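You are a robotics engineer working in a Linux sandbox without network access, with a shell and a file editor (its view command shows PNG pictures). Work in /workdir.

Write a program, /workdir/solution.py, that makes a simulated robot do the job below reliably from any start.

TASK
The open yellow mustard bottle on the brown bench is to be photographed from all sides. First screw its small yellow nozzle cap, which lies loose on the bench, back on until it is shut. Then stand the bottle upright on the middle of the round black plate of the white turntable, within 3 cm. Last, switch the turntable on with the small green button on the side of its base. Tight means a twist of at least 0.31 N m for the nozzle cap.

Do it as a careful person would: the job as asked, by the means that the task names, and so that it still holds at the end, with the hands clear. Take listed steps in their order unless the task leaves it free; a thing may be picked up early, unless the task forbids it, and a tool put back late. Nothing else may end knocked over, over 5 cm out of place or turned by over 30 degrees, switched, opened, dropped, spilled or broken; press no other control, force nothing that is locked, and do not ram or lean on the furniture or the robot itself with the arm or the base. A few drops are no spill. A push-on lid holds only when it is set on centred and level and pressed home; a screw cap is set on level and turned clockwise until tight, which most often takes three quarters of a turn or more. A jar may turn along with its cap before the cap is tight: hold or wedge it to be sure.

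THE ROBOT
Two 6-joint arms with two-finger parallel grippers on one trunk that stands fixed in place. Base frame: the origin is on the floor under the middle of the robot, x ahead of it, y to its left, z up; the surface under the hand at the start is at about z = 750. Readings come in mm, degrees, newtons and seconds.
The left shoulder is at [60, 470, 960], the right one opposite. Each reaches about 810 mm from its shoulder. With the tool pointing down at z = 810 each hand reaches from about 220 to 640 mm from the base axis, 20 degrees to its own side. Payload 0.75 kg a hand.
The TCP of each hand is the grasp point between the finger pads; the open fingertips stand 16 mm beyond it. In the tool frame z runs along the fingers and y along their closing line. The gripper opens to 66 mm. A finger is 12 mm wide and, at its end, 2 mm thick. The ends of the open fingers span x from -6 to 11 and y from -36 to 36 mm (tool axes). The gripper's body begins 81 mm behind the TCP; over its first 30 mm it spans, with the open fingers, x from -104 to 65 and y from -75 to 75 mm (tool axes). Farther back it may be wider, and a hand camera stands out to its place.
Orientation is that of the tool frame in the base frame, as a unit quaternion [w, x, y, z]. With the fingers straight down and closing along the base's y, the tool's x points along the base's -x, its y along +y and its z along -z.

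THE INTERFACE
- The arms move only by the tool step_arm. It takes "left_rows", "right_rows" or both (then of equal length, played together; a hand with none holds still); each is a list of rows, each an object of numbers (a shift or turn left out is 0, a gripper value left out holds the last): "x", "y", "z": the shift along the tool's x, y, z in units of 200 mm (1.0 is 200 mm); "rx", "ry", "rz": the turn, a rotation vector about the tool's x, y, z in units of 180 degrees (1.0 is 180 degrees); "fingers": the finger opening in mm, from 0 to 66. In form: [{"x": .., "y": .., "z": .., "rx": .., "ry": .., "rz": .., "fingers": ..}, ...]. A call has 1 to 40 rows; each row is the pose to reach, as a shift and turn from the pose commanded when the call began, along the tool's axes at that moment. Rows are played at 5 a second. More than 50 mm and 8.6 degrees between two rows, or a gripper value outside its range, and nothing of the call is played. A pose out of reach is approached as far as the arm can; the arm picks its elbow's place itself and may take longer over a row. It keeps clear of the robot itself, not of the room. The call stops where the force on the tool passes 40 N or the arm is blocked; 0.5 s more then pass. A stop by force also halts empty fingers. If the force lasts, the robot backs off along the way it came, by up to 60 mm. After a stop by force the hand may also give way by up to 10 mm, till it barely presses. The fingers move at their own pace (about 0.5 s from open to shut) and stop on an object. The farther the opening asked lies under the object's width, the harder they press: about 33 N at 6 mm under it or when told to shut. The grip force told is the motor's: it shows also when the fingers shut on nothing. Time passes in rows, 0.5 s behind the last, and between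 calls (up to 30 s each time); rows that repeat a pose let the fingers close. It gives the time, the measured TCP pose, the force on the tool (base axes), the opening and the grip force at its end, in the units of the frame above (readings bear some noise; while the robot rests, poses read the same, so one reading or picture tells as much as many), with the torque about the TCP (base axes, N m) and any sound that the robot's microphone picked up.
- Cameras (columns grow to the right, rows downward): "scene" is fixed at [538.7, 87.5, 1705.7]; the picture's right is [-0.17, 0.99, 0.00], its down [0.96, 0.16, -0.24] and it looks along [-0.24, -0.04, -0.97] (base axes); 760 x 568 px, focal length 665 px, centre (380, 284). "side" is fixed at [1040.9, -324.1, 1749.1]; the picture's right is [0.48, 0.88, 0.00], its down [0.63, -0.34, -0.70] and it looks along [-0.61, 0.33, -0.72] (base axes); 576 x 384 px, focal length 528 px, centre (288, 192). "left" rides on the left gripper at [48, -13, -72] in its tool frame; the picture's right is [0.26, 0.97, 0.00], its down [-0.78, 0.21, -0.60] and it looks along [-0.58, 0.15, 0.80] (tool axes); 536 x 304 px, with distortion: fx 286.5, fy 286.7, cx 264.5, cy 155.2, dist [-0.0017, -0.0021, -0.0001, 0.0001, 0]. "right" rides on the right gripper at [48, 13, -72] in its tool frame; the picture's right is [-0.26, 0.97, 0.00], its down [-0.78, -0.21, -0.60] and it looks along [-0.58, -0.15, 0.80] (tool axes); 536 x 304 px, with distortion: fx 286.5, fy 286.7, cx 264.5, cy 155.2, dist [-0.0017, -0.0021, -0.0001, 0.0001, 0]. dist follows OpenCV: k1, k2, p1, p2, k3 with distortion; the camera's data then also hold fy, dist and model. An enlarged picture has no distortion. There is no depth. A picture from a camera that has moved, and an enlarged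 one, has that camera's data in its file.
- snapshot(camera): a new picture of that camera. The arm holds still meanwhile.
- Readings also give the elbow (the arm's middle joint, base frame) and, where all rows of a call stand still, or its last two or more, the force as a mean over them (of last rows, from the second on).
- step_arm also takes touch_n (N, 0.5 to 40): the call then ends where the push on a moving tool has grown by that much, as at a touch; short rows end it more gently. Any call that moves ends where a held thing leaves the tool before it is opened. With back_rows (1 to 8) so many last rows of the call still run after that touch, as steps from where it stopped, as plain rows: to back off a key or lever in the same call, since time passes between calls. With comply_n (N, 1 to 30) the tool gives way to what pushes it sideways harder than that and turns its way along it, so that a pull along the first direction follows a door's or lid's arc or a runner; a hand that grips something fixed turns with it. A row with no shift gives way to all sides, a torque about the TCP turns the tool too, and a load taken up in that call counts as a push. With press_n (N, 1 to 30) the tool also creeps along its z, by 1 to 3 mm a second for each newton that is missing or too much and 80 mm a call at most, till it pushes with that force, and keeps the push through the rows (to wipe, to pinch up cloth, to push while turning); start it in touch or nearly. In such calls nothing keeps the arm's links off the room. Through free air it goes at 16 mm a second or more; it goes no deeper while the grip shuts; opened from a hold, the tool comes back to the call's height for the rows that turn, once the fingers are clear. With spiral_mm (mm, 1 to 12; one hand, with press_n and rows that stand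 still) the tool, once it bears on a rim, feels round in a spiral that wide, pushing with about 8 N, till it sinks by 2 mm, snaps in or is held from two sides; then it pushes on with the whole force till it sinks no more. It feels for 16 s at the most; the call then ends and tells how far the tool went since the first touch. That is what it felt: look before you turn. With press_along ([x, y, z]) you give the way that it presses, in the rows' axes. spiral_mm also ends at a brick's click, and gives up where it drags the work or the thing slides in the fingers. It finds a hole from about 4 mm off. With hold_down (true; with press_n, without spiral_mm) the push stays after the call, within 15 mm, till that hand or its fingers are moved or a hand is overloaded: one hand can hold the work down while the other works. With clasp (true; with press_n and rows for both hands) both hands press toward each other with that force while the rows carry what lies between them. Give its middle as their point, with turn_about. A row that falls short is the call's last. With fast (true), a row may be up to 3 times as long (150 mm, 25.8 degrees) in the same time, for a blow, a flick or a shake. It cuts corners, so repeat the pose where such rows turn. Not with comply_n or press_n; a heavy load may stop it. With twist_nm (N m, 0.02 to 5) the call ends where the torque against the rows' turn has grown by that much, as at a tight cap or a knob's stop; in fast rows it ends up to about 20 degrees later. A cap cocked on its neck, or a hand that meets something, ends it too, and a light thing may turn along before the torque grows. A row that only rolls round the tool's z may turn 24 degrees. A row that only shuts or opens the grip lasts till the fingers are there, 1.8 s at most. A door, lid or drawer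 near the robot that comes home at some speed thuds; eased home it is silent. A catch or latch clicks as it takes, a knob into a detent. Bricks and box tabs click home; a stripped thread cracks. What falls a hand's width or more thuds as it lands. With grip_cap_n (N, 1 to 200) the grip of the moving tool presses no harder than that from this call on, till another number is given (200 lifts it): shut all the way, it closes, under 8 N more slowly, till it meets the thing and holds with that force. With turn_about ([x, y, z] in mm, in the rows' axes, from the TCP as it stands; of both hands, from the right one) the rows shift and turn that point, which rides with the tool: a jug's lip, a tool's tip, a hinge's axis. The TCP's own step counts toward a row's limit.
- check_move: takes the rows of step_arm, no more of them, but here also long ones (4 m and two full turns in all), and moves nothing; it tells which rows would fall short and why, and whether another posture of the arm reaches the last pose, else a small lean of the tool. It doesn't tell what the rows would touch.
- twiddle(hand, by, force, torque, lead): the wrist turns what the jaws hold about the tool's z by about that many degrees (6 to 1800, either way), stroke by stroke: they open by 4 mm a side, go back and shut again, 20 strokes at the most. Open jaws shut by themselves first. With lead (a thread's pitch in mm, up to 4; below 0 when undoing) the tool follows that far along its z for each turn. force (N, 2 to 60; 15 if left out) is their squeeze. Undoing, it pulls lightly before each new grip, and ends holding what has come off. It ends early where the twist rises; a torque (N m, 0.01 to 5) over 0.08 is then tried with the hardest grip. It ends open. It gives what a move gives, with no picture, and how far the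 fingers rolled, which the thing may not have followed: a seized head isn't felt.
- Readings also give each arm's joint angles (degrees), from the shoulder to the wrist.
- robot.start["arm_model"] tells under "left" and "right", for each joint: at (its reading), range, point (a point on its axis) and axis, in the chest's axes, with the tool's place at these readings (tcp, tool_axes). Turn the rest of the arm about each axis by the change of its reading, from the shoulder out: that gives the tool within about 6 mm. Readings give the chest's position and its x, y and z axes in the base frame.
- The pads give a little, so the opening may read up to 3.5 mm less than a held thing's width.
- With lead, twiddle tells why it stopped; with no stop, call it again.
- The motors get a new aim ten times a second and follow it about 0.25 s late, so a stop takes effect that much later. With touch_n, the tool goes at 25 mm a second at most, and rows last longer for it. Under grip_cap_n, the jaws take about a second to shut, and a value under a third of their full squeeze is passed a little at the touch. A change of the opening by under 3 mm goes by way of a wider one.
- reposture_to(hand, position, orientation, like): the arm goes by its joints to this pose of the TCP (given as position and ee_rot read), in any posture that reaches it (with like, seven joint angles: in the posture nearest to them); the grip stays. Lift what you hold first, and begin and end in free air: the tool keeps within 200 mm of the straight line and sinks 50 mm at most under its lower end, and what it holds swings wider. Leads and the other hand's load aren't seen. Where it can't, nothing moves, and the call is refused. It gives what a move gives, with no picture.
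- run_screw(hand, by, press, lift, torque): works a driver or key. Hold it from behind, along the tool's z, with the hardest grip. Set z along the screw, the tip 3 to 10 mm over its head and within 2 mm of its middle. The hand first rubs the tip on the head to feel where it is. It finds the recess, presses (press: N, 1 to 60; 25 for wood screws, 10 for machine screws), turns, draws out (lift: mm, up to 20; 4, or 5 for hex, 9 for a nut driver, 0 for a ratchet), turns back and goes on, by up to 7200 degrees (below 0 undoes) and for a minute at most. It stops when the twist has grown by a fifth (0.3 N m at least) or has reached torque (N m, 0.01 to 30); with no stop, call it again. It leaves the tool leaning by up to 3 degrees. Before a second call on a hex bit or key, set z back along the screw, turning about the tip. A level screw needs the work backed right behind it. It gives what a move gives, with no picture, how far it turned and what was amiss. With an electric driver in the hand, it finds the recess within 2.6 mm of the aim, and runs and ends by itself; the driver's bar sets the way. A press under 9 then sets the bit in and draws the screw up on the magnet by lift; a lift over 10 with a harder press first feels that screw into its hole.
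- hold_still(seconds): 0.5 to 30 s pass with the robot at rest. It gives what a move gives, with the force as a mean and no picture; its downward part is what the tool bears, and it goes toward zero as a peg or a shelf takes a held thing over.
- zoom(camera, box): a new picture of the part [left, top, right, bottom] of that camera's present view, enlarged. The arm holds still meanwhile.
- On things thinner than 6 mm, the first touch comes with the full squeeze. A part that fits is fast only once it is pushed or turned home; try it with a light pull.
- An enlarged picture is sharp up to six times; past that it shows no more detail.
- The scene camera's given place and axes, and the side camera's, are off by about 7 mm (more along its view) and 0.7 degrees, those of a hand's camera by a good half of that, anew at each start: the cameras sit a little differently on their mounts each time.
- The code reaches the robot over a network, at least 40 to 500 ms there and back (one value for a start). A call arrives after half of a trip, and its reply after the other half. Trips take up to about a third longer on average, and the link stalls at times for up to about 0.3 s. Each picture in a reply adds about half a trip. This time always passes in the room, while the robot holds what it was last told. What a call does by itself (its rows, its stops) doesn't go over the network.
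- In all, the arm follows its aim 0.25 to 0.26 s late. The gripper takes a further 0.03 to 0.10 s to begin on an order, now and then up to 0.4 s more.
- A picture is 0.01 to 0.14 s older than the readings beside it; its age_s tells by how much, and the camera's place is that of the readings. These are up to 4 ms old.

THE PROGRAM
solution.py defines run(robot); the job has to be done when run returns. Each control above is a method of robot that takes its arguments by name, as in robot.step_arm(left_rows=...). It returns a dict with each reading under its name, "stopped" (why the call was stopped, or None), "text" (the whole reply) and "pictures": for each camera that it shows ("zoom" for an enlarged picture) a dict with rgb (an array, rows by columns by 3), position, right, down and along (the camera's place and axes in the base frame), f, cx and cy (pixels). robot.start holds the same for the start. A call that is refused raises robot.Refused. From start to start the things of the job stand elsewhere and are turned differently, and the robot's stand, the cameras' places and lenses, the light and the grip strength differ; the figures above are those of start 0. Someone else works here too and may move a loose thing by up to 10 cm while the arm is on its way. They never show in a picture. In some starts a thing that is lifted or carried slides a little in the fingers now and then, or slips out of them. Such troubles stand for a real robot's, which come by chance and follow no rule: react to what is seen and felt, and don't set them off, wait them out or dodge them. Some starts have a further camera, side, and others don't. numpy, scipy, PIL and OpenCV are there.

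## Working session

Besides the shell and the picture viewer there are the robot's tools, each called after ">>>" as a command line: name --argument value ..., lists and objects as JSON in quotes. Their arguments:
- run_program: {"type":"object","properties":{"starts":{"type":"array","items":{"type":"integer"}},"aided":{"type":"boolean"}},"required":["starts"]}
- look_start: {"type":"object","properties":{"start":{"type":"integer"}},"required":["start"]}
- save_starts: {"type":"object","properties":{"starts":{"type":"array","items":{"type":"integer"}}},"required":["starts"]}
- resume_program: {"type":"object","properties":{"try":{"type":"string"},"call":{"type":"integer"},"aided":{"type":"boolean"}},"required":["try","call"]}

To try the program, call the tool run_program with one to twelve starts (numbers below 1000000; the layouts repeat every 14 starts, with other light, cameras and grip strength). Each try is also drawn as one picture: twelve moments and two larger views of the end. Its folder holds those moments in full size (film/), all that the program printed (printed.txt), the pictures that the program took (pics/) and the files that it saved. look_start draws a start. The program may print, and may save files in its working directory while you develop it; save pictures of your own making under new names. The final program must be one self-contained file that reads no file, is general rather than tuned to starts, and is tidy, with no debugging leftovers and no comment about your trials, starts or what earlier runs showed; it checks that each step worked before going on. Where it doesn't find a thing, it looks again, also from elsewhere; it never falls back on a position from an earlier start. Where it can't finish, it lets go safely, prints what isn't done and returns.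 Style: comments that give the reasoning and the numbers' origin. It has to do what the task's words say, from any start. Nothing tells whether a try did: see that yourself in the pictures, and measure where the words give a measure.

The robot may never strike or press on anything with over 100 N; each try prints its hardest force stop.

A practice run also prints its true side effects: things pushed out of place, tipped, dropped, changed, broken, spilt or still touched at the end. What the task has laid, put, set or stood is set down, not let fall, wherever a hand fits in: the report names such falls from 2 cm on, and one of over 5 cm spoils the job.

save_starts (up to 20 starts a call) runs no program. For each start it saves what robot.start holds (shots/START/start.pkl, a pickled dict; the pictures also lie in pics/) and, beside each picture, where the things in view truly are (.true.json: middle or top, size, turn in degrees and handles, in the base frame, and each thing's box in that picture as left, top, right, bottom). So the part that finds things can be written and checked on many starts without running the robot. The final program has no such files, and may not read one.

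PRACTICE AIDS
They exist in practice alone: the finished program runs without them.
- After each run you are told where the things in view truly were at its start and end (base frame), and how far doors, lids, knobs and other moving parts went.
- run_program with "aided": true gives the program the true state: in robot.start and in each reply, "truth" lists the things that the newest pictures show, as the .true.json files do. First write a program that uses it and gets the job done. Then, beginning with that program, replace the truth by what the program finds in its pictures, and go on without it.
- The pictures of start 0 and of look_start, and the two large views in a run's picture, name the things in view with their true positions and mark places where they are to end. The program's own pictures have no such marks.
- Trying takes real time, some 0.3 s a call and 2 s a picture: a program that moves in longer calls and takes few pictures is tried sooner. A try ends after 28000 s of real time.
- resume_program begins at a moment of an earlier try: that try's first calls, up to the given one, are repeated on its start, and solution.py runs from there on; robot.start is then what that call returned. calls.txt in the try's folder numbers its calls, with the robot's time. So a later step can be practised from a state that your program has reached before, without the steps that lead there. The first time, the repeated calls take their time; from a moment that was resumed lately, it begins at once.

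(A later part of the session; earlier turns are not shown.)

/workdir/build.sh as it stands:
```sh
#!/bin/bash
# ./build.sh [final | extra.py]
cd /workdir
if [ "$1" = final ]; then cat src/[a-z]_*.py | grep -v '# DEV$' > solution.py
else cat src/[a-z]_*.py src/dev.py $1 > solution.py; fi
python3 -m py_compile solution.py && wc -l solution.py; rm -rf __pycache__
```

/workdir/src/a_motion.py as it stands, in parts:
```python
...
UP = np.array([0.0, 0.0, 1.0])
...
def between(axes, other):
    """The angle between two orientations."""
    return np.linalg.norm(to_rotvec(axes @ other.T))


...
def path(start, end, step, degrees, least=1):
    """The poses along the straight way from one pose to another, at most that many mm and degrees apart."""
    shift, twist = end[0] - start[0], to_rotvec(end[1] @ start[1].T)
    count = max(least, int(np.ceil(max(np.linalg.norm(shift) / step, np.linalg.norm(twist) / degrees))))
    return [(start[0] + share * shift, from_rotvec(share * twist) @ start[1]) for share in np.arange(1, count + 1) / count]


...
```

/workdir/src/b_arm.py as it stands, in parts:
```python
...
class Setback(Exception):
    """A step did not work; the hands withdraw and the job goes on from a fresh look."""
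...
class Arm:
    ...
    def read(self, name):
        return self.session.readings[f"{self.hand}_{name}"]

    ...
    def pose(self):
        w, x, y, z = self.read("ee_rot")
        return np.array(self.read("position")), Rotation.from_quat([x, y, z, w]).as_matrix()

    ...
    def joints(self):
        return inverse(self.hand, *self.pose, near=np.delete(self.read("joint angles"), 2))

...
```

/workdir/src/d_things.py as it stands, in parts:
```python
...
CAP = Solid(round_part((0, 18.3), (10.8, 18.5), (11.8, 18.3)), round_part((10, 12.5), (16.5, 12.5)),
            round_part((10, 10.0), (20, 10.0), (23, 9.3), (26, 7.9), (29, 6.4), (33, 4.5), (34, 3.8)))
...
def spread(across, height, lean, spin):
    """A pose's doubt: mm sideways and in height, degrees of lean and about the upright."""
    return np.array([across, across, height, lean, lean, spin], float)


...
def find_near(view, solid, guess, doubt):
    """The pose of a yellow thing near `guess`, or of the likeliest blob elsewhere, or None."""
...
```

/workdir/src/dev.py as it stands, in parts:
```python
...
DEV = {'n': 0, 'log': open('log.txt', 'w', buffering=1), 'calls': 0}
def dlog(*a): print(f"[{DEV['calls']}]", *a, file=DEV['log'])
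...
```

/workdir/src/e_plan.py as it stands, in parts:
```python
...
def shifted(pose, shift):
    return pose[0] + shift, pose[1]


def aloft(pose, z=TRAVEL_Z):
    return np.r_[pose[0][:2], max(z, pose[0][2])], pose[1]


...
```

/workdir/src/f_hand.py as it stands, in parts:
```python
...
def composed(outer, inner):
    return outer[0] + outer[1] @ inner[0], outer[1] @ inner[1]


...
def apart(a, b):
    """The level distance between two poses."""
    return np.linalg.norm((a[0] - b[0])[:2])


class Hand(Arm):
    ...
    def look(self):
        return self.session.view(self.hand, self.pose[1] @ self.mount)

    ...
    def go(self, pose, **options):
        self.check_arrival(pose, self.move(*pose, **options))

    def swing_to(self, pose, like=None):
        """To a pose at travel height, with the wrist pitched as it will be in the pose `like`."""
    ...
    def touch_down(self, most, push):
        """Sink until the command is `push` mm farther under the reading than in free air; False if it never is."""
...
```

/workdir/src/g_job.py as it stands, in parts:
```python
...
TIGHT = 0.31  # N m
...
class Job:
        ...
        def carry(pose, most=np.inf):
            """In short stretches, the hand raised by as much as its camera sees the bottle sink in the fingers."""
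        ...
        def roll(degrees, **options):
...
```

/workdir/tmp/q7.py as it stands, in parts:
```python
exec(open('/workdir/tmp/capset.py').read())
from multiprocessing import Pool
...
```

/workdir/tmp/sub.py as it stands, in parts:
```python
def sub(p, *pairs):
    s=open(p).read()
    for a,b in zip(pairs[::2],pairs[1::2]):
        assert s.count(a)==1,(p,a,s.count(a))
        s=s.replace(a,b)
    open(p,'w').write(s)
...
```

```bash
cd /workdir; cat src/g_*.py
```

```text
# ---------------------------------------------------------------- the job

TIGHT = 0.31  # N m
ON_CENTRE = 30.0  # mm
# What the fingers may read on the 37 mm cap (the bare neck has 31) and on the 49 to 53 mm of the bottle's body.
CAP_WIDTHS, BOTTLE_WIDTHS = (33, 41), (43, 58)


class Job:
    def __init__(self, robot):
        self.session = Session(robot)
        self.hands = {name: Hand(self.session, name) for name in ("left", "right")}
        self.left, self.right = self.hands.values()
        self.cameras = [camera for camera in ("scene", "side") if camera in robot.start["pictures"]]
        self.seated = self.tight = self.centred = self.turning = False
        self.screwed = 0.0  # degrees since the cap was seated
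        self.approach, self.failed = None, []  # hand and orientation of the newest approach, and of those that failed

    def come(self, hand, high, like=None):
        self.approach = hand.hand, high[1]
        hand.swing_to(high, like)

    # ------------------------------------------------------------ looking

    def views(self):
        """Pictures of the bench, as many as are asked for: from the fixed cameras, then from the hands."""
        for camera in self.cameras:
            yield self.session.view(camera)
        for hand in self.hands.values():
            side = -SENSE[hand.hand]
            hand.swing_to((np.array([250.0, 170.0 * side, TRAVEL_Z + 60]), tool_axes(-25 * side, 95)))
            view = hand.look()
            hand.park()
            yield view

    def survey(self):
        for hand in (self.right, self.left):
            hand.park()
        layout = Layout(SHUT_BOTTLE if self.seated else BOTTLE, self.failed)
        for view in self.views():
            layout.add(view)
            dsurvey(view, layout)  # DEV
            if not layout.missing():
                break
        else:
            if layout.missing() == ["upright cap"]:  # it may sit on the neck, where the right hand will look next
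                self.seated = True
            raise Setback(f"no camera finds the {' or the '.join(layout.missing())}")
        if layout.cap is not None and not self.tight:
            self.seated, layout.shape = False, BOTTLE
        return layout

    def turns(self, layout):
        """Whether the bottle has turned since that survey; switched on, the plate goes round once in 15 s."""
        for seconds in (1.0, 2.5):  # two waits, since the bottle looks the same after half a turn
            self.session.call("hold_still", seconds=seconds)
            turned = wrap(heading_of(self.survey().bottle) - heading_of(layout.bottle), 180)
            dlog("turned by", round(turned))  # DEV
            if abs(turned) > 12:
                return True
        return False

    # ------------------------------------------------------------ the bottle

    def grasp_bottle(self, hand, shape, bottle, pitch):
        """Close the hand on the bottle, coming along its x; returns its pose in the frame of the hand's readings."""
        high, look, _, grip = way_in(bottle_grip(bottle, pitch))
        heading = heading_of(bottle)

        def goal(back, up=0.0):
            return hand.toward(backed(bottle_grip(bottle, pitch), back, up), bottle, heading)

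        def aim(back, up=0.0, doubt=spread(6, 6, 2, 3)):
            nonlocal bottle
            bottle = hand.locate(shape, bottle, doubt)
            return goal(back, up)

        self.come(hand, high, grip)
        hand.go(look)
        hand.way_out = [look]
        hand.go(aim(100, 10, spread(30, 15, 4, 5)))
        hand.go(aim(70))
        if not hand.steer(lambda: aim(70), (8, 3, 8), 2.5):
            raise Setback("the hand does not line up with the bottle")
        hand.way_out = [goal(LOOK_BACK, LOOK_UP)]
        hand.go(goal(35), step=12)
        hand.go(aim(0, 0, spread(4, 3, 1, 1)), step=12)
        dtruth(self.session, "before closing")  # DEV
        hand.close(*BOTTLE_WIDTHS, "bottle")
        dtruth(self.session, f"closed {hand.grip}")  # DEV
        return bottle

    def move_bottle(self, layout, way):
        name, pitch, start, slide, lift, goal = way
        dlog("move", name, pitch, round(heading_of(start)), slide, lift, goal[0], round(heading_of(goal)))  # DEV
        hand = self.hands[name]
        seen = self.grasp_bottle(hand, layout.shape, start, pitch)
        grip, spin = hand.pose, turn(2, heading_of(goal) - heading_of(start))
        end = seen[0] + goal[0] - start[0] + spin @ (grip[0] - seen[0]), spin @ grip[1]
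        held, sunk = composed(inverted(grip), seen), 0.0

        def carry(pose, most=np.inf):
            """In short stretches, the hand raised by as much as its camera sees the bottle sink in the fingers."""
            nonlocal sunk
            for stage in path(shifted(hand.pose, -sunk * UP), pose, 40, 20):
                hand.carry(shifted(stage, sunk * UP))
                firm = composed(hand.pose, held)
                now = find_near(hand.look(), layout.shape, shifted(firm, -sunk * UP), spread(3, 25, 4, 2))
                dlog("   in-hand", None if now is None else now[0] - firm[0], hand.read("opening"))  # DEV
                if now is not None and firm[0][2] - now[0][2] > sunk + 6:  # so near, the fit is good to about 5 mm
                    sunk = firm[0][2] - now[0][2]
                if sunk > most:
                    raise Setback("the bottle slides in the fingers")

        try:
            for stage in path(grip, backed(grip, slide), 40, 20) if slide else ():
                hand.carry(stage, free=False)
            hand.bear(True)
            carry(backed(grip, slide, lift), most=20)  # farther, the fingers would be near its shoulder: better take it anew
            dtruth(self.session, "lifted")  # DEV
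            carry(shifted(end, (lift - goal[0][2] + start[0][2]) * UP))
            dtruth(self.session, "carried")  # DEV
            if goal[0][2] == PLATE_Z:  # somebody may have moved the turntable meanwhile
                plate = find_turntable(self.session.view("scene"))
                dlog("plate now", None if plate is None else plate[0])  # DEV
                if plate is not None and apart(plate, goal) > 8:
                    hand.carry(shifted(hand.pose, plate[0] - goal[0]))
        except Setback:
            dtruth(self.session, "setback")  # DEV
            if hand.holds and hand.loaded and apart(hand.pose, backed(grip, slide)) > 20:
                carry(backed(grip, slide, lift))  # where it came from, there is room to stand it
            raise
        finally:
            if hand.read("opening") > 20:
                hand.touch_down(lift + 30, 14)
            dtruth(self.session, "down")  # DEV
            hand.let_go()
            hand.way_out = [backed(hand.pose, LOOK_BACK, LOOK_UP)]
            dtruth(self.session, "open")  # DEV

    # ------------------------------------------------------------ the cap

    def sight(self, shape, bottle):
        """The bottle as the empty right hand sees it from its working posture; this tells how that hand truly leans."""
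        hand = self.right
        self.come(hand, gate(bottle))
        hand.way_out = [gate(bottle)]
        for gap, doubt in ((85, spread(30, 15, 4, 5)), (55, spread(6, 6, 3, 3)), (35, spread(4, 4, 2, 2))):
            hand.go(backed(over(bottle, gap), SIGHT_BACK))
            bottle = hand.locate(shape, bottle, doubt)
        return bottle

    def grasp_cap(self, cap):
        """Close the right hand on the cap's skirt; returns the cap's pose in tool axes."""
        hand, heading = self.right, heading_of(cap)
        high, look, *_, grip = cap_way_in(cap_grip(cap))
        self.come(hand, high, grip)
        hand.go(look)
        cap = hand.locate(CAP, cap, spread(30, 15, 3, 0.1))

        def aim(up):
            nonlocal cap
            cap = facing(hand.locate(CAP, cap, spread(6, 6, 3, 0.1)), heading)
            return hand.toward(shifted(cap_grip(cap), up * UP), cap, heading)

        hand.go(backed(cap_grip(cap), 45, 40))
        hand.go(aim(22), step=15)
        hand.go(aim(0), step=8)
        hand.steer(lambda: aim(0), (1.5, 2.5, 2.2), 1.5)
        hand.close(*CAP_WIDTHS, "cap")
        dtruth(self.session, f"closed {hand.grip}")  # DEV
        return composed(inverted(hand.pose), hand.locate(CAP, cap, spread(3, 3, 1, 0.1)))

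    def see_both(self, cap, bottle, across, height):
        """The poses of cap and bottle, fitted to their joint outline in the right camera; the bottle's is off by so much."""
        view = self.right.look()
        points = np.concatenate([np.empty((0, 2))] + [outline(view, blob, 220) for blob in blobs(view.yellow, 400)[:3]])
        # The cap may have slid or tipped since the last look, and before a first look the bottle may have been moved.
        # Its foot is hidden, so its lean stays as it was sighted.
        shifts = [np.zeros(3)] + [28 * level(heading) for heading in range(0, 360, 60) if across > 10]
        fits = [fit_outline(view, points, (CAP, cap, spread(2, 5, 15, 0.1)),
                            (BOTTLE, shifted(bottle, shift), spread(across, height, 0.02, 2)), coarse=max(across, 6))
                for shift in shifts]
        (cap, bottle), share = max(fits, key=lambda fit: fit[1])
        dfit2(view, [(CAP, cap), (BOTTLE, bottle)], share, points)  # DEV
        if not share > 0.55 or min(yellow_share(view, BOTTLE, bottle), yellow_share(view, CAP, cap)) < 0.85:
            raise Setback("the right camera does not find the cap over the bottle")
        return cap, bottle

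    def seat_cap(self, held, bottle):
        """Set the held cap over the bottle's neck; returns the bottle's pose."""
        hand, heading = self.right, heading_of(bottle)

        def above(gap):
            axes = gate(bottle)[1]
            axes = swing(axes @ held[1][:, 2], bottle[1][:, 2]) @ axes
            return hand.toward((neck(bottle, gap)[0] - axes @ held[0], axes), bottle, heading)

        def see(across, height):
            """Look; returns the cap's foot from the mouth, in the bottle's axes."""
            nonlocal bottle, held
            if not hand.holds:
                raise Setback("the cap has slipped from the fingers")
            cap, bottle = self.see_both(composed(hand.pose, held), bottle, across, height)
            held = composed(inverted(hand.pose), cap)
            dlog("     held", held[0], held[1][:2, 2] * 57)  # DEV
            return (cap[0] - neck(bottle)[0]) @ bottle[1]

        def aim(gap, across, height):
            see(across, height)
            return above(gap)

        def seated():
            # On the rim the cap seems 1 mm down; much deeper than its seat, it would be beside the neck.
            *aside, height = see(3, 1)
            return -SEAT_DEPTH - 4 < height < -SEAT_DEPTH + 1.7 and np.hypot(*aside) < 6

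        self.come(hand, gate(bottle))
        hand.way_out = [over(bottle, 65), gate(bottle)]
        hand.go(above(65))
        hand.go(aim(40, 12, 3), step=12)
        for _ in range(3):
            hand.go(aim(20, 4, 2), step=8)
            hand.steer(lambda: aim(20, 4, 1), (2, 2, 6), 1.5)
            hand.go(above(8), step=6)
            hand.steer(lambda: aim(8, 3, 1), (1.2, 1.2, 5), 1.5)
            dtruth(self.session, "aligned")  # DEV
            hand.touch_down(25, 5)
            dtruth(self.session, "touched")  # DEV
            if seated():
                return bottle
            hand.play([hand.command] * 3, press_n=5, spiral_mm=4)
            hand.command = hand.pose
            dtruth(self.session, "spiralled")  # DEV
            if seated():
                return bottle
            hand.go(shifted(hand.pose, 15 * UP), step=6)
        raise Setback("the cap does not go over the neck")

    def fetch_cap(self, cap, bottle):
        """Bring the cap from the bench onto the neck, and end gripping it squarely."""
        hand = self.right
        held = self.grasp_cap(cap)
        home = hand.pose
        try:
            hand.carry(shifted(home, 40 * UP))
            hand.go(aloft(home))
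            bottle = self.seat_cap(held, bottle)
        except Setback:
            dtruth(self.session, "setback")  # DEV
            if hand.holds:
                with suppress(Setback):
                    hand.swing_to(aloft(home), home)
                    hand.go(shifted(home, 35 * UP))
                hand.touch_down(hand.pose[0][2] - home[0][2] + 20, 4)
            raise
        self.seated, self.screwed = True, 0.0
        # After a slip the fingertips have too little of the 12 mm skirt, or the wrist's axis is not the thread's.
        square = over(bottle, -SEAT_DEPTH)
        dlog("square", hand.pose[0] - square[0], round(between(hand.pose[1], square[1]), 1))  # DEV
        if hand.pose[0][2] > square[0][2] + 3.5 or between(hand.pose[1], square[1]) > 6:
            hand.let_go()
            self.grip_seated_cap(bottle)

    def reach_seated_cap(self, bottle):
        hand = self.right
        self.come(hand, gate(bottle))
        hand.way_out = [over(bottle, 65), gate(bottle)]
        self.seated = False  # until the fingers have proved it
        for gap, doubt in ((65, spread(10, 3, 0.02, 2)), (35, spread(4, 2, 0.02, 2)), (15, spread(3, 1, 0.02, 1))):
            hand.go(over(bottle, gap), step=12)
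            bottle = hand.locate(SHUT_BOTTLE, bottle, doubt)
        self.grip_seated_cap(bottle)
        self.seated = True

    def grip_seated_cap(self, bottle):
        """Close the open right hand, which is just over it, squarely round the cap on the neck, and bear on it a little."""
        hand, heading, cap = self.right, heading_of(bottle), neck(bottle, -SEAT_DEPTH)

        def aim():
            nonlocal cap, bottle
            cap, bottle = self.see_both(cap, bottle, 3, 1)
            return hand.toward(shifted(over(bottle, 0), cap[0] - neck(bottle)[0]), bottle, heading)

        hand.steer(aim, (1.5, 1.5, 2), 2)
        hand.close(*CAP_WIDTHS, "cap")
        hand.touch_down(4, 3)
        dtruth(self.session, f"squared {hand.grip}")  # DEV

    def screw(self):
        """Turn the gripped cap clockwise until it is tight."""
        hand, running = self.right, []

        def twist():
            return -np.dot(hand.read("wrist_torque"), hand.pose[1][:, 2])

        def roll(degrees, **options):
            before = hand.joints[5]
            stopped = hand.roll(degrees, 1.0, **options)
            self.screwed += hand.joints[5] - before
            dlog("   roll", round(self.screwed, 1), hand.pose[0], "tw", round(twist(), 2), "lag", round(hand.lag[5], 2), hand.read("opening"), stopped or "")  # DEV
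            if not hand.holds:
                raise Setback("the fingers have slipped off the cap")
            return stopped

        while self.screwed < 900:
            if hand.joints[5] > 140:  # the wrist ends at 175 degrees
                position = hand.pose[0]
                hand.let_go()
                hand.roll(-150 - hand.joints[5], 8.0)
                hand.steer(lambda: (position, hand.pose[1]), (2, 3, 2), 2)
                hand.close(*CAP_WIDTHS, "cap")
                dtruth(self.session, f"regripped {hand.grip}")  # DEV
            # The wrist gains 0.18 N m a degree against a tight cap and stops 0.25 s late: at a degree a row that is 0.2 N m.
            if not roll(20, twist_nm=0.15) and twist() < 0.25:
                running.append(twist())
                continue
            # The reading holds the wrist's own friction too, so the twist counts from what it was while the cap ran free.
            free, twists = np.median(running or [0.1]), [0.0]
            for step in range(45):
                roll(1.0)
                twists.append(twist() - free)
                most = np.convolve(twists, (0.5, 0.5)).max()
                if most > TIGHT + 0.24 or (step > 6 and most < 0.1):
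                    break
            if most > TIGHT + 0.07:
                return
        raise Setback("the cap does not get tight")

    def shut_bottle(self, layout):
        bottle, cap, margin = layout.capping()
        dlog("capping margin", round(margin))  # DEV
        if margin < 12:
            way, better = layout.move_for(layout.workplaces())
            dlog("better", round(better))  # DEV
            if way is not None and better > max(margin + 8, 0):
                return self.move_bottle(layout, way)
            if margin < -10:
                raise Setback("there is no place where both hands get at the bottle")
        seen = self.sight(layout.shape, broadside(bottle))
        self.right.park()
        self.grasp_bottle(self.left, layout.shape, bottle, HOLD_PITCH)
        self.left.touch_down(10, 5)
        dtruth(self.session, "pressed")  # DEV
        if self.seated:
            self.reach_seated_cap(seen)
        else:
            self.fetch_cap(cap, seen)
        self.screw()
        dtruth(self.session, "tight")  # DEV
        self.tight = True

    # ------------------------------------------------------------ the button

    def press_button(self, layout):
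        for button, name, pitch in layout.button_presses():
            hand, touch = self.hands[name], button_touch(button, pitch)
            high, look, *_ = button_way_in(touch)
            dlog("press", name, pitch, button[0])  # DEV
            self.come(hand, high, touch)
            hand.go(look)
            button = find_button(hand.look(), button)
            if button is not None:
                break
            hand.park()
        else:
            raise Setback("the green button is on no side of the base that a hand reaches")

        def aim(back, up=0.0):
            nonlocal button
            button = find_button(hand.look(), button)
            if button is None:
                raise Setback("the green button is lost from view")
            return backed(button_touch(button, pitch), back, up)

        # Shut fingers hide the button, so they stay open until the hand is lined up.
        hand.way_out = [backed(button_touch(button, pitch), 60, 70)]
        hand.go(backed(button_touch(button, pitch), 45, 25), step=15)
        hand.go(aim(22, 2), step=10)
        hand.steer(lambda: aim(20), (3.5, 3, 3.5), 3, tries=4)
        hand.fingers(0)
        hand.go(backed(button_touch(button, pitch), 12), step=6)
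        # The button gives at about 4 N and the turntable slides away at 8, so the push ends at the click.
        for _ in range(14):
            stopped = hand.nudge(2 * button[1][:, 0])
            dlog("   push", hand.pose[0] - button_touch(button, pitch)[0])  # DEV
            clicked = "click" in self.session.readings["text"]
            if clicked or stopped:
                break
        hand.way_out.insert(0, backed(hand.pose, 25, 5))
        if not clicked:
            raise Setback("the button did not click")

    # ------------------------------------------------------------ the whole

    def clear(self):
        """Open both hands, whose loads have been set down, and take them away."""
        for hand in (self.right, self.left):
            with suppress(Setback):
                if hand.grip is not None:
                    hand.let_go()
                hand.withdraw()
                if hand.read("opening") < OPEN - 5:
                    hand.fingers(OPEN)

    def advance(self):
        """Take the step that a fresh look calls for; False if there is none left."""
        layout = self.survey()
        if not self.tight:
            self.shut_bottle(layout)
            return True
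        off_centre = apart(layout.bottle, layout.plate)
        dlog("off centre", round(off_centre))  # DEV
        self.turning = off_centre < PLATE_RADIUS and self.turns(layout)
        self.centred = off_centre < ON_CENTRE - (3 if self.turning else 10)  # the rest is for the camera's error
        if self.centred and self.turning:
            return False
        if self.centred or self.turning:  # a turning plate is stopped before the bottle is set right
            self.press_button(layout)
            return True
        way, margin = layout.move_for(layout.plate_places())
        dlog("plate margin", round(margin))  # DEV
        if way is None or margin < -10:
            raise Setback("no hand can bring the bottle to the plate")
        self.move_bottle(layout, way)
        return True


def run(robot):
    job = Job(robot)
    dstart(job)  # DEV
    for _ in range(20):  # without setbacks it takes five or six steps
        job.approach = None
        try:
            if not job.advance():
                break
        except Setback as setback:
            print(f"Setback: {setback}.")
            dlog("SETBACK", setback)  # DEV
            if job.approach is not None:
                job.failed.append(job.approach)
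        job.clear()
    for done, step in ((job.tight, "the cap is not screwed tight"), (job.centred, "the bottle is not on the plate's middle"),
                       (job.turning, "the turntable is not switched on")):
        if not done:
            print(f"Not done: {step}.")
```

```bash
cd /workdir; cat src/dev.py; cat tmp/res.py tmp/lg.sh tmp/sub.py; ls runs | tail -30
```

```text
# ---- dev helpers
import pickle
from PIL import Image
np.set_printoptions(suppress=True, linewidth=200, precision=1, legacy="1.25")
DEV = {'n': 0, 'log': open('log.txt', 'w', buffering=1), 'calls': 0}
def dlog(*a): print(f"[{DEV['calls']}]", *a, file=DEV['log'])
def dstart(job):
    s = job.session; DEV['aided'] = 'truth' in s.robot.start; call = s.call
    def counted(control, **k):
        o = call(control, **k); DEV['calls'] += 1
        ex = [l for l in o['text'].split('\n') if l.strip() and not l.startswith(('left', 'right', 'chest', 'time', 'truth', 'It is', 'picture'))]
        ex = [l for l in ex if not l.startswith('stops so far')]
        if ex and control != 'snapshot' and control != 'zoom': dlog('   TEXT', control, ' | '.join(ex)[:300])
        if 'pictures' in o and o['pictures']: DEV['last'] = o
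        return o
    s.call = counted
def dmove(a, pose, stopped):
    dlog('   mv', a.hand[0], a.pose[0], 'err', a.pose[0] - pose[0], to_rotvec(a.pose[1] @ pose[1].T), 'q', np.round(a.joints).astype(int), a.read('opening'), stopped or '')
def dtruth(s, tag, show=('nozzle cap', 'mustard bottle')):
    if not DEV['aided']: return dlog('  ', tag)
    T = {}
    for cam in ('side', 'scene', 'right'):
        if cam in s.robot.start['pictures'] or cam != 'side':
            try: o = s.call('snapshot', camera=cam)
            except Exception: continue
            for t in o.get('truth') or []: T.setdefault(t['name'], t)
            if all(n in T for n in show): break
    dlog('   T', tag, ' | '.join(f"{n[:3]} {T[n]['centre']} y{T[n]['yaw']} t{T[n]['tilt']}" for n in show if n in T), np.subtract(T[show[0]]['centre'], T[show[1]]['centre']) if all(n in T for n in show) else ''); return T
def ddraw(view, things, name, points=()):
    im = view.rgb.clip(0, 255).astype(np.uint8); a = np.radians(np.arange(0, 360, 8))
    for solid, pose in things:
        for part in solid.parts:
            for z, l, w, p in part.T[[0, len(part.T) // 2, -1]]:
                c, sn = np.cos(a), np.sin(a); P = np.c_[l * np.sign(c) * abs(c) ** (2 / p), w * np.sign(sn) * abs(sn) ** (2 / p), 0 * a + z]
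                for u in view.project(pose[0] + P @ pose[1].T): cv2.circle(im, tuple(np.clip(u, -999, 9999).astype(int).tolist()), 0, (0, 0, 255))
    for u in points: cv2.circle(im, tuple(u.astype(int).tolist()), 0, (255, 0, 0))
    Image.fromarray(im).save(name)
def dfit(view, solid, found, guess, doubt):
    n = DEV['calls']; b = max(found, key=lambda f: f[0]) if found else None
    ddraw(view, [(solid, b[1])] if b else [], f'f{n:03d}.png')
    pickle.dump({'pic': DEV['last']['pictures'], 'origin': view.origin, 'solid': [BOTTLE, CAP, SHUT_BOTTLE].index(solid), 'guess': guess, 'doubt': doubt, 'found': b}, open(f'f{n:03d}.pkl', 'wb'))
    dlog('    fit', 'cap' if solid is CAP else 'bottle', [round(float(f[0]), 2) for f in found], *((b[1][0], 'up', b[1][1][:2, 2] * 57.3, 'hd', round(heading_of(b[1]))) if b else ()))
def dfit2(view, things, share, points):
    n = DEV['calls']; ddraw(view, things, f'f{n:03d}.png', points); (_, c), (_, b) = things
    pickle.dump({'pic': DEV['last']['pictures'], 'origin': view.origin, 'poses': (c, b)}, open(f'f{n:03d}.pkl', 'wb'))
    neck = b[0] + 160 * b[1][:, 2]
    dlog('    fit2', round(float(share), 2), 'neck', neck, 'up', b[1][:2, 2] * 57.3, 'hd', round(heading_of(b)), 'cap-neck', c[0] - neck, 'capup', c[1][:2, 2] * 57.3, 'capmid-botmid', CAP.middle(c) - BOTTLE.middle(b))

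def dbutton(view, width, area):
    n = DEV['calls']; Image.fromarray(view.rgb.clip(0, 255).astype(np.uint8)).save(f'f{n:03d}.png')
    dlog('    button w', round(float(width), 1), 'aspect', round(float(area / width ** 2), 2))
def dparts(s, tag=''):
    if not DEV['aided']: return
    T = {}
    for cam in ('left', 'scene'):
        for t in s.call('snapshot', camera=cam).get('truth') or []: T.setdefault(t['name'], t)
    dlog('   T', tag, *[(n, T[n].get('centre'), T[n].get('now')) for n in ('turntable button', 'turntable plate') if n in T])
def dsurvey(view, L):
    n = DEV['calls']; ddraw(view, [(s, p) for s, p in ((L.shape, L.bottle), (CAP, L.cap)) if p is not None], f'f{n:03d}.png', view.project(np.c_[L.clutter, np.full(len(L.clutter), 750.)]))
    pickle.dump({'pic': DEV['last']['pictures'], 'origin': view.origin}, open(f'f{n:03d}.pkl', 'wb'))
    dlog('survey', *[None if p is None else (p[0].round(), round(heading_of(p))) for p in (L.bottle, L.cap, L.plate)], len(L.clutter))

import sys,glob,re
for d in sorted(glob.glob(f'/workdir/runs/{sys.argv[1]}_*'), key=lambda d:int(d.split('start')[-1])):
    L=open(d+'/log.txt').read().split('\n'); print('==',d.split('/')[-1], open(d+'/printed.txt').read().strip().replace('\n',' | ')[-400:])
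    out=[]
    for i,l in enumerate(L):
        n=l.split(']')[0][1:]; r=l.split(']',1)[-1].strip()
        if r.startswith('capping'): out.append('cm'+r.split()[-1])
        elif r.startswith('move'): w=r.split(); out.append(f'{n}:mv {w[1][0]}{w[2]} s{w[4]} l{w[5]}')
        elif r.startswith('SETBACK'): out.append(f'{n}:SB')
        elif r.startswith('off centre'): out.append('oc'+r.split()[-1])
        elif r.startswith('press '): out.append(f'{n}:press')
        elif r.startswith('TEXT'):
            t=r.split(' ',2)[2]
            if 'torque grew' in t: continue
            out.append(f'{n}:'+('spiral' if 'first touch' in t else t[:70]))
        elif r.startswith('tight') or r.startswith('T tight'):
            p=L[i-1].split(); out.append(f"{n}:tight {p[p.index('roll')+1]} {p[p.index('tw')+1]}")
    print('  ',', '.join(out))
#!/bin/bash
# lg.sh dir from to
sed -n "/$2/,${3:-\$}p" /workdir/runs/$1*/log.txt | sed 's/T  noz.*t[0-9]* \[/T [/; s/\.0,/,/g; s/\.0\]/]/g; s/  */ /g; s/\[ /[/g' | cut -c1-190
def sub(p, *pairs):
    s=open(p).read()
    for a,b in zip(pairs[::2],pairs[1::2]):
        assert s.count(a)==1,(p,a,s.count(a))
        s=s.replace(a,b)
    open(p,'w').write(s)
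def swap(p, first, after, new):
    s=open(p).read(); a=s.index(first); b=s.index(after,a+1) if after else len(s)
    open(p,'w').write(s[:a]+new+s[b:])
034_start0
034_start1
034_start10
034_start11
034_start12
034_start3
034_start4
034_start5
034_start6
034_start8
035_start100
035_start101
035_start102
035_start103
035_start104
035_start105
035_start106
035_start107
035_start108
035_start109
035_start110
035_start111
036_start0
036_start109
036_start2
037_start0
037_start108
037_start109
037_start2
038_start0
```

```bash
cd /workdir; sed -n 90,112p runs/037_start109/calls.txt; grep -n "^\[\(9[0-9]\|10[0-9]\)\]" runs/037_start109/log.txt | cut -c1-200; cat runs/038_start0/log.txt | head; tail -12 solution.py
```

```text
90 102.9 s step_arm
91 103.0 s snapshot
92 105.9 s step_arm
93 106.0 s snapshot
94 107.6 s step_arm
95 107.7 s snapshot
96 109.3 s step_arm
97 109.4 s snapshot
98 111.0 s step_arm
99 111.1 s snapshot
100 111.6 s snapshot
101 112.8 s step_arm
102 114.1 s step_arm
103 115.3 s step_arm
104 116.5 s step_arm
105 116.7 s snapshot
106 116.8 s snapshot
107 118.8 s step_arm
108 120.4 s step_arm
109 120.5 s snapshot
110 122.1 s step_arm
111 122.2 s snapshot
112 123.8 s step_arm
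96:[90]    mv r [329.  -68.  991.2] err [-0.2  1.   1.1] [-0.3  0.2 -0.2] q [55 25 68  2 86 46] 35.7 
97:[91]     fit2 0.99 neck [326.7 -65.8 910.6] up [ 0.7 -1.8] hd -80 cap-neck [-0.9 -2.3 57.2] capup [ 1.8 -1.5] capmid-botmid [  0.7  -5.2 154.2]
98:[91]      held [ 2.8 -0.3 23.4] [-0.7  0.1]
99:[92]    mv r [330.8 -69.6 968. ] err [ 0.6 -2.  -6. ] [-0.3  0.3 -0.2] q [55 25 72  1 81 46] 35.7 
100:[93]     fit2 0.99 neck [326.9 -66.7 910.6] up [ 0.7 -1.8] hd -80 cap-neck [ 1.1 -3.  34. ] capup [ 1.1 -1.4] capmid-botmid [  2.5  -5.9 130.9]
101:[93]      held [ 2.8 -0.3 23.4] [-0.8  0.1]
102:[94]    mv r [329.8 -68.4 954.2] err [-0.2 -0.6  0.2] [-0.1 -0.3 -0. ] q [56 25 75  1 78 46] 35.7 
103:[95]     fit2 0.98 neck [326.8 -67.2 910.1] up [ 0.7 -1.8] hd -80 cap-neck [ 0.8 -1.3 19.7] capup [ 0.5 -1.7] capmid-botmid [  2.   -4.3 116.7]
104:[95]      held [ 2.4 -0.5 24.3] [-0.8  0.1]
105:[95]      steer [ 0.3  0.7 -0.2] [-0.1  0.3 -0.1]
106:[96]    mv r [329.8 -66.6 944.5] err [0.5 1.2 2.1] [ 0.1 -0.  -0.1] q [56 26 76  1 77 46] 35.7 
107:[97]     fit2 0.98 neck [326.9 -67.6 910.1] up [ 0.7 -1.8] hd -80 cap-neck [ 0.9  1.4 10.1] capup [ 0.7 -1.8] capmid-botmid [  2.1  -1.7 107. ]
108:[97]      held [ 2.1 -0.2 24.4] [-0.8  0.3]
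109:[97]      steer [ 1.  -1.6  2. ] [0.  0.  0.1]
110:[99]     fit2 0.97 neck [326.9 -67.9 909.9] up [ 0.7 -1.8] hd -80 cap-neck [0.5 0.6 8.3] capup [ 0.8 -1.7] capmid-botmid [  1.7  -2.4 105.3]
111:[99]      held [ 1.8 -0.8 24.9] [-0.7  0.2]
112:[99]      steer [ 0.5 -0.9  0.3] [-0.1 -0.1  0.1]
113:[100]    T aligned noz [331.0, -73.0, 937.0] y142.0 t0 | mus [331.0, -74.0, 830.0] y-79.0 t0 [  0.   1. 107.]
114:[101]      down [328.8 -67.9 938.3] 0.1 [3.1, 3.5, 5.6] [ 0.  -0.6  0.5  0.  -0.8 -0.1] 
115:[102]      down [329.1 -67.8 933.3] 1.1 [1.9, 2.0, 7.0] [ 0.1 -0.4  0.3  0.  -0.5 -0.1] 
116:[103]      down [329.3 -68.2 928.4] 2.2 [2.6, 2.8, 9.9] [ 0.1 -0.3  0.5  0.1 -0.8 -0.1] 
117:[104]      down [329.6 -68.3 928.3] 8.1 [6.3, 8.4, 20.8] [ 0.1  0.4  0.5  0.1 -0.9 -0.1] 
118:[105]    T touched noz [331.0, -74.0, 923.0] y142.0 t0 | mus [331.0, -74.0, 830.0] y-79.0 t0 [ 0.  0. 93.]
119:[106]     fit2 0.89 neck [327.6 -68.2 909.7] up [ 0.7 -1.8] hd -80 cap-neck [ 0.2  0.  -5.7] capup [ 0.6 -2.2] capmid-botmid [ 1.5 -3.1 91.3]
120:[106]      held [ 2.1 -0.6 24.2] [-1.1  0.2]
121:[106] square [0.4 0.  5.6] 1.3
122:[109]     fit2 0.97 neck [327.4 -68.1 909.9] up [ 0.7 -1.8] hd -80 cap-neck [ 0.1  0.2 -5.2] capup [ 0.6 -1.9] capmid-botmid [ 1.3 -2.9 91.8]
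123:[109]      steer [ 0.8 -0.7  6.7] [0.7 1.4 0.2]


def run(robot):
    job = Job(robot); dstart(job); s = job.session; h = job.right; h.mount = np.zeros(3); h.grip = h.read('opening')
    s.robot.start['pictures'].setdefault('side', None)
    h.relax()
    p, ax = h.pose; R = from_rotvec(11 * ax[:, 0]); foot = p + 18 * ax[:, 2]
    h.go((foot + R @ (p - foot) + 3 * UP, R @ ax), step=5); dtruth(s, 'tilted')
    h.touch_down(25, 5); dtruth(s, 'touched')
    try: job.screw()
    except Setback as e: print(e)
    dtruth(s, 'screwed'); h.let_go(); dtruth(s, 'free'); h.go(shifted(h.pose, 60 * UP)); dtruth(s, 'up')
```

>>> resume_program --try "037_start109" --call 100 --aided true

```text
start 109: the program ran to its end; ended at 203 s after 32 calls; force stops 0; side effects: mustard bottle is still touched; picture: runs/039_start109/film.png
truly, at the start (base frame, mm): mustard bottle middle [484.0, -122.0, 830.0], turned 180.0 degrees; photo turntable top [470.0, 100.0, 797.0], turned 0.0 degrees; turntable button middle [373.0, 42.0, 769.0], slid to -0.0 (shut 0.0, open 2.0); turntable plate middle [470.0, 100.0, 793.0], turned to -0.0 degrees (shut 0.0, open 90.0); photo turntable middle [470.0, 100.0, 768.0], turned -90.0 degrees; nozzle cap middle [341.0, -230.0, 767.0], turned 180.0 degrees; battery pack middle [576.0, 100.0, 769.0], turned -90.0 degrees; soup can middle [561.0, -330.0, 801.0], turned 180.0 degrees
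truly, at the end (base frame, mm): mustard bottle middle [331.0, -74.0, 830.0], turned -79.0 degrees; photo turntable top [470.0, 100.0, 797.0], turned 0.0 degrees; turntable button middle [373.0, 42.0, 769.0], slid to -0.0 (shut 0.0, open 2.0); nozzle cap middle [330.0, -74.0, 921.0], turned -79.0 degrees; turntable plate middle [470.0, 100.0, 793.0], turned to -0.0 degrees (shut 0.0, open 90.0); photo turntable middle [470.0, 100.0, 768.0], turned -90.0 degrees; battery pack middle [576.0, 100.0, 769.0], turned -90.0 degrees; soup can middle [561.0, -330.0, 801.0], turned 180.0 degrees
truly, parts that move: turntable button slides from 0 (shut) to 2 (open) mm: -0 at the start, -0 to -0 on the way, -0 at the end; turntable plate turns from 0 (shut) to 90 (open) degrees: -0 at the start, -0 to -0 on the way, -0 at the end
the fingers have slipped off the cap
```

```bash
cd /workdir; cut -c1-220 runs/039_start109/log.txt
```

```text
[2]    mv r [328.  -64.4 947.7] err [-0.7 -0.9  2.2] [ 0.5 -0.5 -0.1] q [59 32 66 -6 89 50] 35.5 
[3]    T tilted noz [331.0, -71.0, 944.0] y142.0 t11 | mus [331.0, -75.0, 830.0] y-79.0 t0 [  0.   4. 114.]
[4]      down [328.6 -63.2 943.3] -3.4 [-4.7, -8.5, 1.1] [ 0.1  0.4 -0.7  0.1  0.2 -0.1] 
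[5]      down [329.1 -62.2 939.2] -1.5 [2.3, 3.3, 5.4] [ 0.   0.6 -0.7  0.1  0.6 -0.3] 
[6]      down [329.2 -61.9 934.4] -0.3 [1.4, 0.8, 6.4] [ 0.   0.6 -0.5  0.1  0.3 -0.3] 
[7]      down [329.3 -61.2 930.3] 1.6 [3.1, 4.9, 10.4] [ 0.   0.6 -0.1  0.   0.  -0.1] 
[8]      down [330.5 -61.4 927.8] 5.1 [8.4, 14.4, 18.7] [ 0.   1.  -0.   0.3 -0.  -0. ] 
[9]    T touched noz [335.0, -68.0, 924.0] y141.0 t13 | mus [331.0, -75.0, 830.0] y-79.0 t0 [ 4.  7. 94.]
[10]    roll 19.4 [330.9 -63.3 928.3] tw 0.08 lag 0.63 35.5 
[11]    roll 38.9 [331.  -64.7 928.3] tw 0.21 lag 1.06 35.5 
[12]    roll 59.1 [330.7 -65.3 929.1] tw 0.21 lag 0.86 35.6 
[13]    roll 79.3 [330.7 -65.5 926.2] tw 0.18 lag 0.69 35.6 
[14]    roll 99.4 [329.  -65.3 925.2] tw 0.19 lag 0.58 35.6 
[18]      steer [-0.8  0.7  1.1] [0. 0. 0.]
[20]    T regripped 36.0 noz [332.0, -74.0, 922.0] y43.0 t0 | mus [332.0, -74.0, 830.0] y-79.0 t0 [ 0.  0. 92.]
[21]    roll 118.8 [328.2 -63.  927.6] tw 0.07 lag 0.44 30.6 
[22]    roll 138.7 [329.3 -63.4 927.6] tw 0.08 lag 0.56 30.5 
[23]    roll 158.5 [329.7 -64.  927.9] tw 0.12 lag 0.7 30.6 
[24]    roll 178.4 [330.4 -64.9 928.5] tw 0.16 lag 0.84 30.3 
[25]    roll 198.6 [330.4 -65.1 929.1] tw 0.15 lag 0.66 30.2 
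[26]    roll 218.8 [329.4 -64.8 930.5] tw 0.12 lag 0.48 24.3 
[27]    T screwed noz [334.0, -73.0, 921.0] y-79.0 t0 | mus [334.0, -73.0, 830.0] y-79.0 t1 [ 0.  0. 91.]
[30]    T free noz [329.0, -74.0, 921.0] y-79.0 t1 | mus [331.0, -74.0, 830.0] y-79.0 t1 [-2.  0. 91.]
[31]    mv r [329.3 -66.8 989. ] err [-2.2 -1.1 -2.2] [-0.2  0.5  0.3] q [ 59  31  59  -6  96 -32] 66.0 
[32]    T up noz [330.0, -74.0, 921.0] y-79.0 t1 | mus [331.0, -74.0, 830.0] y-79.0 t1 [-1.  0. 91.]
```

```bash
cd /workdir; cat tmp/slides.py; python3 tmp/slides.py 037; python3 tmp/slides.py 035; python3 tmp/res.py 037
```

```text
import sys,glob,re
for d in sorted(glob.glob(f'/workdir/runs/{sys.argv[1]}_*'), key=lambda d:int(d.split('start')[-1])):
    out=[]
    for l in open(d+'/log.txt'):
        m=re.search(r'T (lifted|carried|down|open|tight|touched|pressed|setback).*mus \[([^]]*)\] y(\S+) t(\d+)(.*)',l)
        if m: out.append(f"{m[1][:4]} z{float(m[2].split(',')[2]):.0f}t{m[4]}"+(re.sub(r'[ .]+',' ',m[5]) if m[1] in('tight','touched') else ''))
        m=re.search(r'in-hand (None|\[[^]]*\])',l)
        if m: out.append('('+(m[1] if m[1]=='None' else m[1][1:-1].split()[-1])+')')
    print(d.split('_')[-1],' '.join(out))
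start0 (-28.4) setb z830t1 down z830t0 open z830t0 (0.7) lift z861t1 (-0.2) (-2.) (0.5) (0.9) (-0.8) carr z871t2 down z830t0 open z830t0 pres z830t0 touc z830t0 [-1 2 97 ] tigh z830t1 [-2 0 89 ] (-26.8) setb z831t0 down z830t0 open z830t0 (-26.6) setb z831t1 down z830t0 open z830t0 (-35.2) setb z830t0 down z830t0 open z830t0 (3.2) (-4.7) (-1.1) lift z919t3 (-2.6) (None) (-4.5) (-4.5) (-4.4) (-4.6) (-4.2) carr z920t2 down z877t0 open z877t0
start2 (None) (1.2) (1.9) lift z922t1 (2.3) (1.8) (1.7) (1.5) (2.2) (1.8) (1.1) carr z926t5 down z831t3 open z830t0 pres z830t0 touc z830t0 [ 0 0 93 ] tigh z830t0 [ 0 0 89 ] (4.4) (5.2) (3.5) lift z918t0 (2.5) (0.4) (-0.1) (0.1) (0.2) (-1.) carr z921t3 down z877t0 open z877t0
start108 (3.7) lift z862t0 (2.) (1.6) (1.7) (1.6) (1.2) carr z857t3 down z831t3 open z830t0 pres z830t0 touc z830t0 [-2 2 97 ] tigh z831t2 [-2 -2 89 ] (0.8) (0.1) (0.2) lift z920t1 (-0.4) (0.) (0.4) (0.8) (-1.2) (0.4) (-0.9) (-0.8) carr z917t1 down z877t0 open z877t0
start109 (1.3) lift z865t2 (1.) (0.3) (0.2) (0.1) (0.3) (0.3) carr z858t2 down z830t1 open z830t0 pres z830t0 touc z830t0 [ 0 0 93 ] tigh z831t2 [-1 -2 89 ] (-39.) setb z830t0 down z830t0 open z830t0 (4.1) (3.8) (5.4) lift z916t1 (0.4) (1.4) (None) (3.8) (-3.6) (2.1) carr z911t1 down z877t0 open z877t0
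start100 (1.3) lift z923t1 (1.9) carr z927t4 (1.4) down z832t4 open z830t0 pres z830t0 touc z830t0 [-1 0 93 ] tigh z831t2 [-1 -2 89 ] (1.8) lift z920t0 (1.3) carr z916t1 (None) down z877t0 open z877t0
start101 (-1.4) lift z921t0 (-0.8) carr z926t3 (-0.7) down z830t0 open z830t0 pres z830t0 touc z830t0 [ 2 3 97 ] tigh z830t0 [ 1 0 89 ] (None) lift z919t0 (3.4) carr z922t2 (2.8) down z877t0 open z877t0
start102 (-0.8) lift z862t1 (-0.4) carr z864t2 (-0.6) down z831t2 open z830t0 pres z830t0 touc z830t0 [-1 -1 93 ] tigh z831t2 [-3 -2 89 ] (0.1) lift z917t1 (2.6) carr z917t1 (2.2) down z877t0 open z877t0
start103 (-1.7) lift z863t2 (-1.) carr z866t6 (-0.6) down z830t1 open z830t0 pres z830t0 touc z830t0 [ 0 0 93 ] tigh z830t1 [-1 0 89 ] (0.5) lift z923t1 (-3.9) carr z922t2 (0.8) down z877t1 open z877t0
start104 (1.2) lift z865t1 (1.3) carr z855t3 (1.7) down z830t0 open z830t0 pres z830t0 touc z830t1 [ 0 0 93 ] tigh z830t0 [ 0 0 89 ] (None) lift z920t1 (0.9) carr z921t1 (-0.6) down z877t0 open z877t0
start105 (-1.3) lift z861t1 (-0.7) carr z881t6 (-1.4) down z830t1 open z830t0 pres z830t0 touc z830t0 [ 0 0 93 ] tigh z830t0 [ 1 0 89 ] (5.4) lift z923t1 (4.6) carr z922t2 (4.4) down z877t0 open z877t0
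start106 (-0.4) lift z861t0 (-0.4) carr z862t1 (-0.6) down z830t0 open z830t0 pres z830t0 touc z830t0 [ 0 0 93 ] tigh z830t1 [-1 0 89 ] (-1.3) lift z922t1 (-1.1) carr z922t1 (-1.2) down z877t0 open z877t0
start107 (-0.5) lift z863t0 (-0.5) carr z861t3 (-1.) down z830t0 open z830t0 pres z830t0 touc z830t1 [ 1 0 93 ] tigh z830t1 [ 1 0 89 ] (1.6) lift z918t0 (2.2) carr z915t1 (-0.8) down z877t0 open z877t0
start108 (1.8) lift z861t0 (2.3) carr z858t3 (1.) down z831t3 open z830t0 pres z830t0 pres z830t0 pres z830t0 pres z830t0 pres z830t0 pres z830t0 pres z830t0 pres z830t0 pres z830t0 pres z830t0 pres z830t0 pres z830t0 (-1.7) lift z861t1 (-1.2) carr z861t1 (-1.) down z830t1 open z830t0
start109 (1.5) lift z831t2 (-31.5) carr z830t0 (-31.6) down z831t2 open z830t0 pres z830t0 touc z830t0 [ 0 0 93 ] tigh z830t0 [ 0 0 89 ] (-0.6) lift z920t1 (-1.) carr z918t1 (-2.3) down z877t0 open z877t0
start110 (-2.3) lift z920t0 (-1.8) carr z927t5 (-2.1) down z830t0 open z830t0 (1.6) lift z925t1 (2.3) carr z920t1 (1.9) down z830t0 open z830t0 pres z830t0 touc z830t0 [ 0 0 93 ] tigh z831t1 [-1 -2 88 ] (None) lift z922t1 (-1.1) carr z921t1 (3.1) down z877t2 open z877t0
start111 (1.4) lift z857t1 (1.6) carr z855t3 (1.4) down z830t0 open z830t0 pres z830t0 touc z830t0 [ 1 0 93 ] tigh z831t1 [ 0 -2 89 ] (0.6) lift z919t1 (0.3) carr z930t3 (2.3) down z877t1 open z877t0 (-4.3) lift z907t1 (-4.7) carr z903t1 (-4.8) down z878t1 open z877t0
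== 037_start0 Setback: the bottle slides in the fingers. | Setback: the bottle slides in the fingers. | Setback: the bottle slides in the fingers. | Setback: the bottle slides in the fingers.
   cm-147, 6:mv l10 s80 l30, 34:SB, cm-96, 38:mv l55 s80 l30, cm16, 145:spiral, 189:tight 359.2 0.63, oc261, 200:mv l40 s0 l90, 228:SB, oc264, 232:mv l40 s0 l90, 260:SB, oc269, 264:mv l25 s0 l90, 290:SB, oc270, 294:mv l25 s0 l90, oc3, 356:press, 373:heard: click, oc3
== 037_start2 
   cm-81, 5:mv r55 s0 l90, cm28, 189:tight 369.1 0.67, oc225, 200:mv l40 s0 l90, oc5, 257:press, 272:heard: click, oc7
== 037_start108 
   cm-22, 5:mv r70 s0 l30, cm20, 104:spiral, 156:tight 361.4 0.69, oc285, 167:mv l40 s0 l90, oc10, 227:press, 244:heard: click, oc10
== 037_start109 Setback: the bottle slides in the fingers.
   cm-62, 5:mv r55 s0 l30, cm35, 164:tight 370.6 0.64, oc219, 175:mv l25 s0 l90, 202:SB, oc222, 206:mv l25 s0 l90, oc3, 262:press, 277:heard: click, oc4
```

```bash
cd /workdir; cp -r src tmp/src_v3; cat > /tmp/ed.py <<'EOF'
import sys; sys.path.insert(0,'/workdir/tmp')
from sub import *
p='/workdir/src/g_job.py'
sub(p,
'''            hand.carry(shifted(home, 40 * UP))
            hand.go(aloft(home))
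''','''            hand.carry(shifted(home, 40 * UP))
            firm = composed(hand.pose, held)
            now = find_near(hand.look(), CAP, firm, spread(3, 8, 10, 0.1))
            dlog("   cap in-hand", None if now is None else (now[0] - firm[0], round(between(now[1], firm[1]))))  # DEV
            if now is not None and firm[0][2] - now[0][2] > 6:  # of the 10 mm of skirt between the fingers
                raise Setback("the cap slides in the fingers")
            hand.go(aloft(home))
''',
'''            if hand.holds:
                with suppress(Setback):
                    hand.swing_to(aloft(home), home)
                    hand.go(shifted(home, 35 * UP))
                hand.touch_down(hand.pose[0][2] - home[0][2] + 20, 4)
''','''            if hand.read("opening") > 5:  # put it back, also if it only hangs by its nozzle
                with suppress(Setback):
                    if apart(hand.pose, home) > 20:
                        hand.swing_to(aloft(home), home)
                    hand.go(shifted(home, 40 * UP))
                hand.touch_down(hand.pose[0][2] - home[0][2] + 20, 4)
''',
'''        hand, running = self.right, []
''','''        hand, running, limit = self.right, [], self.screwed + 800
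''',
'''        while self.screwed < 900:
''','''        while self.screwed < limit:
''',
'''                most = np.convolve(twists, (0.5, 0.5)).max()
''','''                most = np.convolve(twists, (0.5, 0.5)).max()
                if most > TIGHT and self.screwed < 200 and not self.bound:
                    # Shut takes three quarters of a turn or more, so it is cocked. Turned back and let go, it rights itself.
                    self.bound = True
                    hand.roll(-min(self.screwed, hand.joints[5] + 150), 4.0)
                    self.screwed = 0.0
                    raise Setback("the cap binds too early")
''',
'''        self.screwed = 0.0  # degrees since the cap was seated
''','''        self.screwed, self.bound = 0.0, False  # degrees since the cap was seated; whether it has once bound too early
''')
EOF
python3 /tmp/ed.py; ./build.sh
```

```text
1640 solution.py
```

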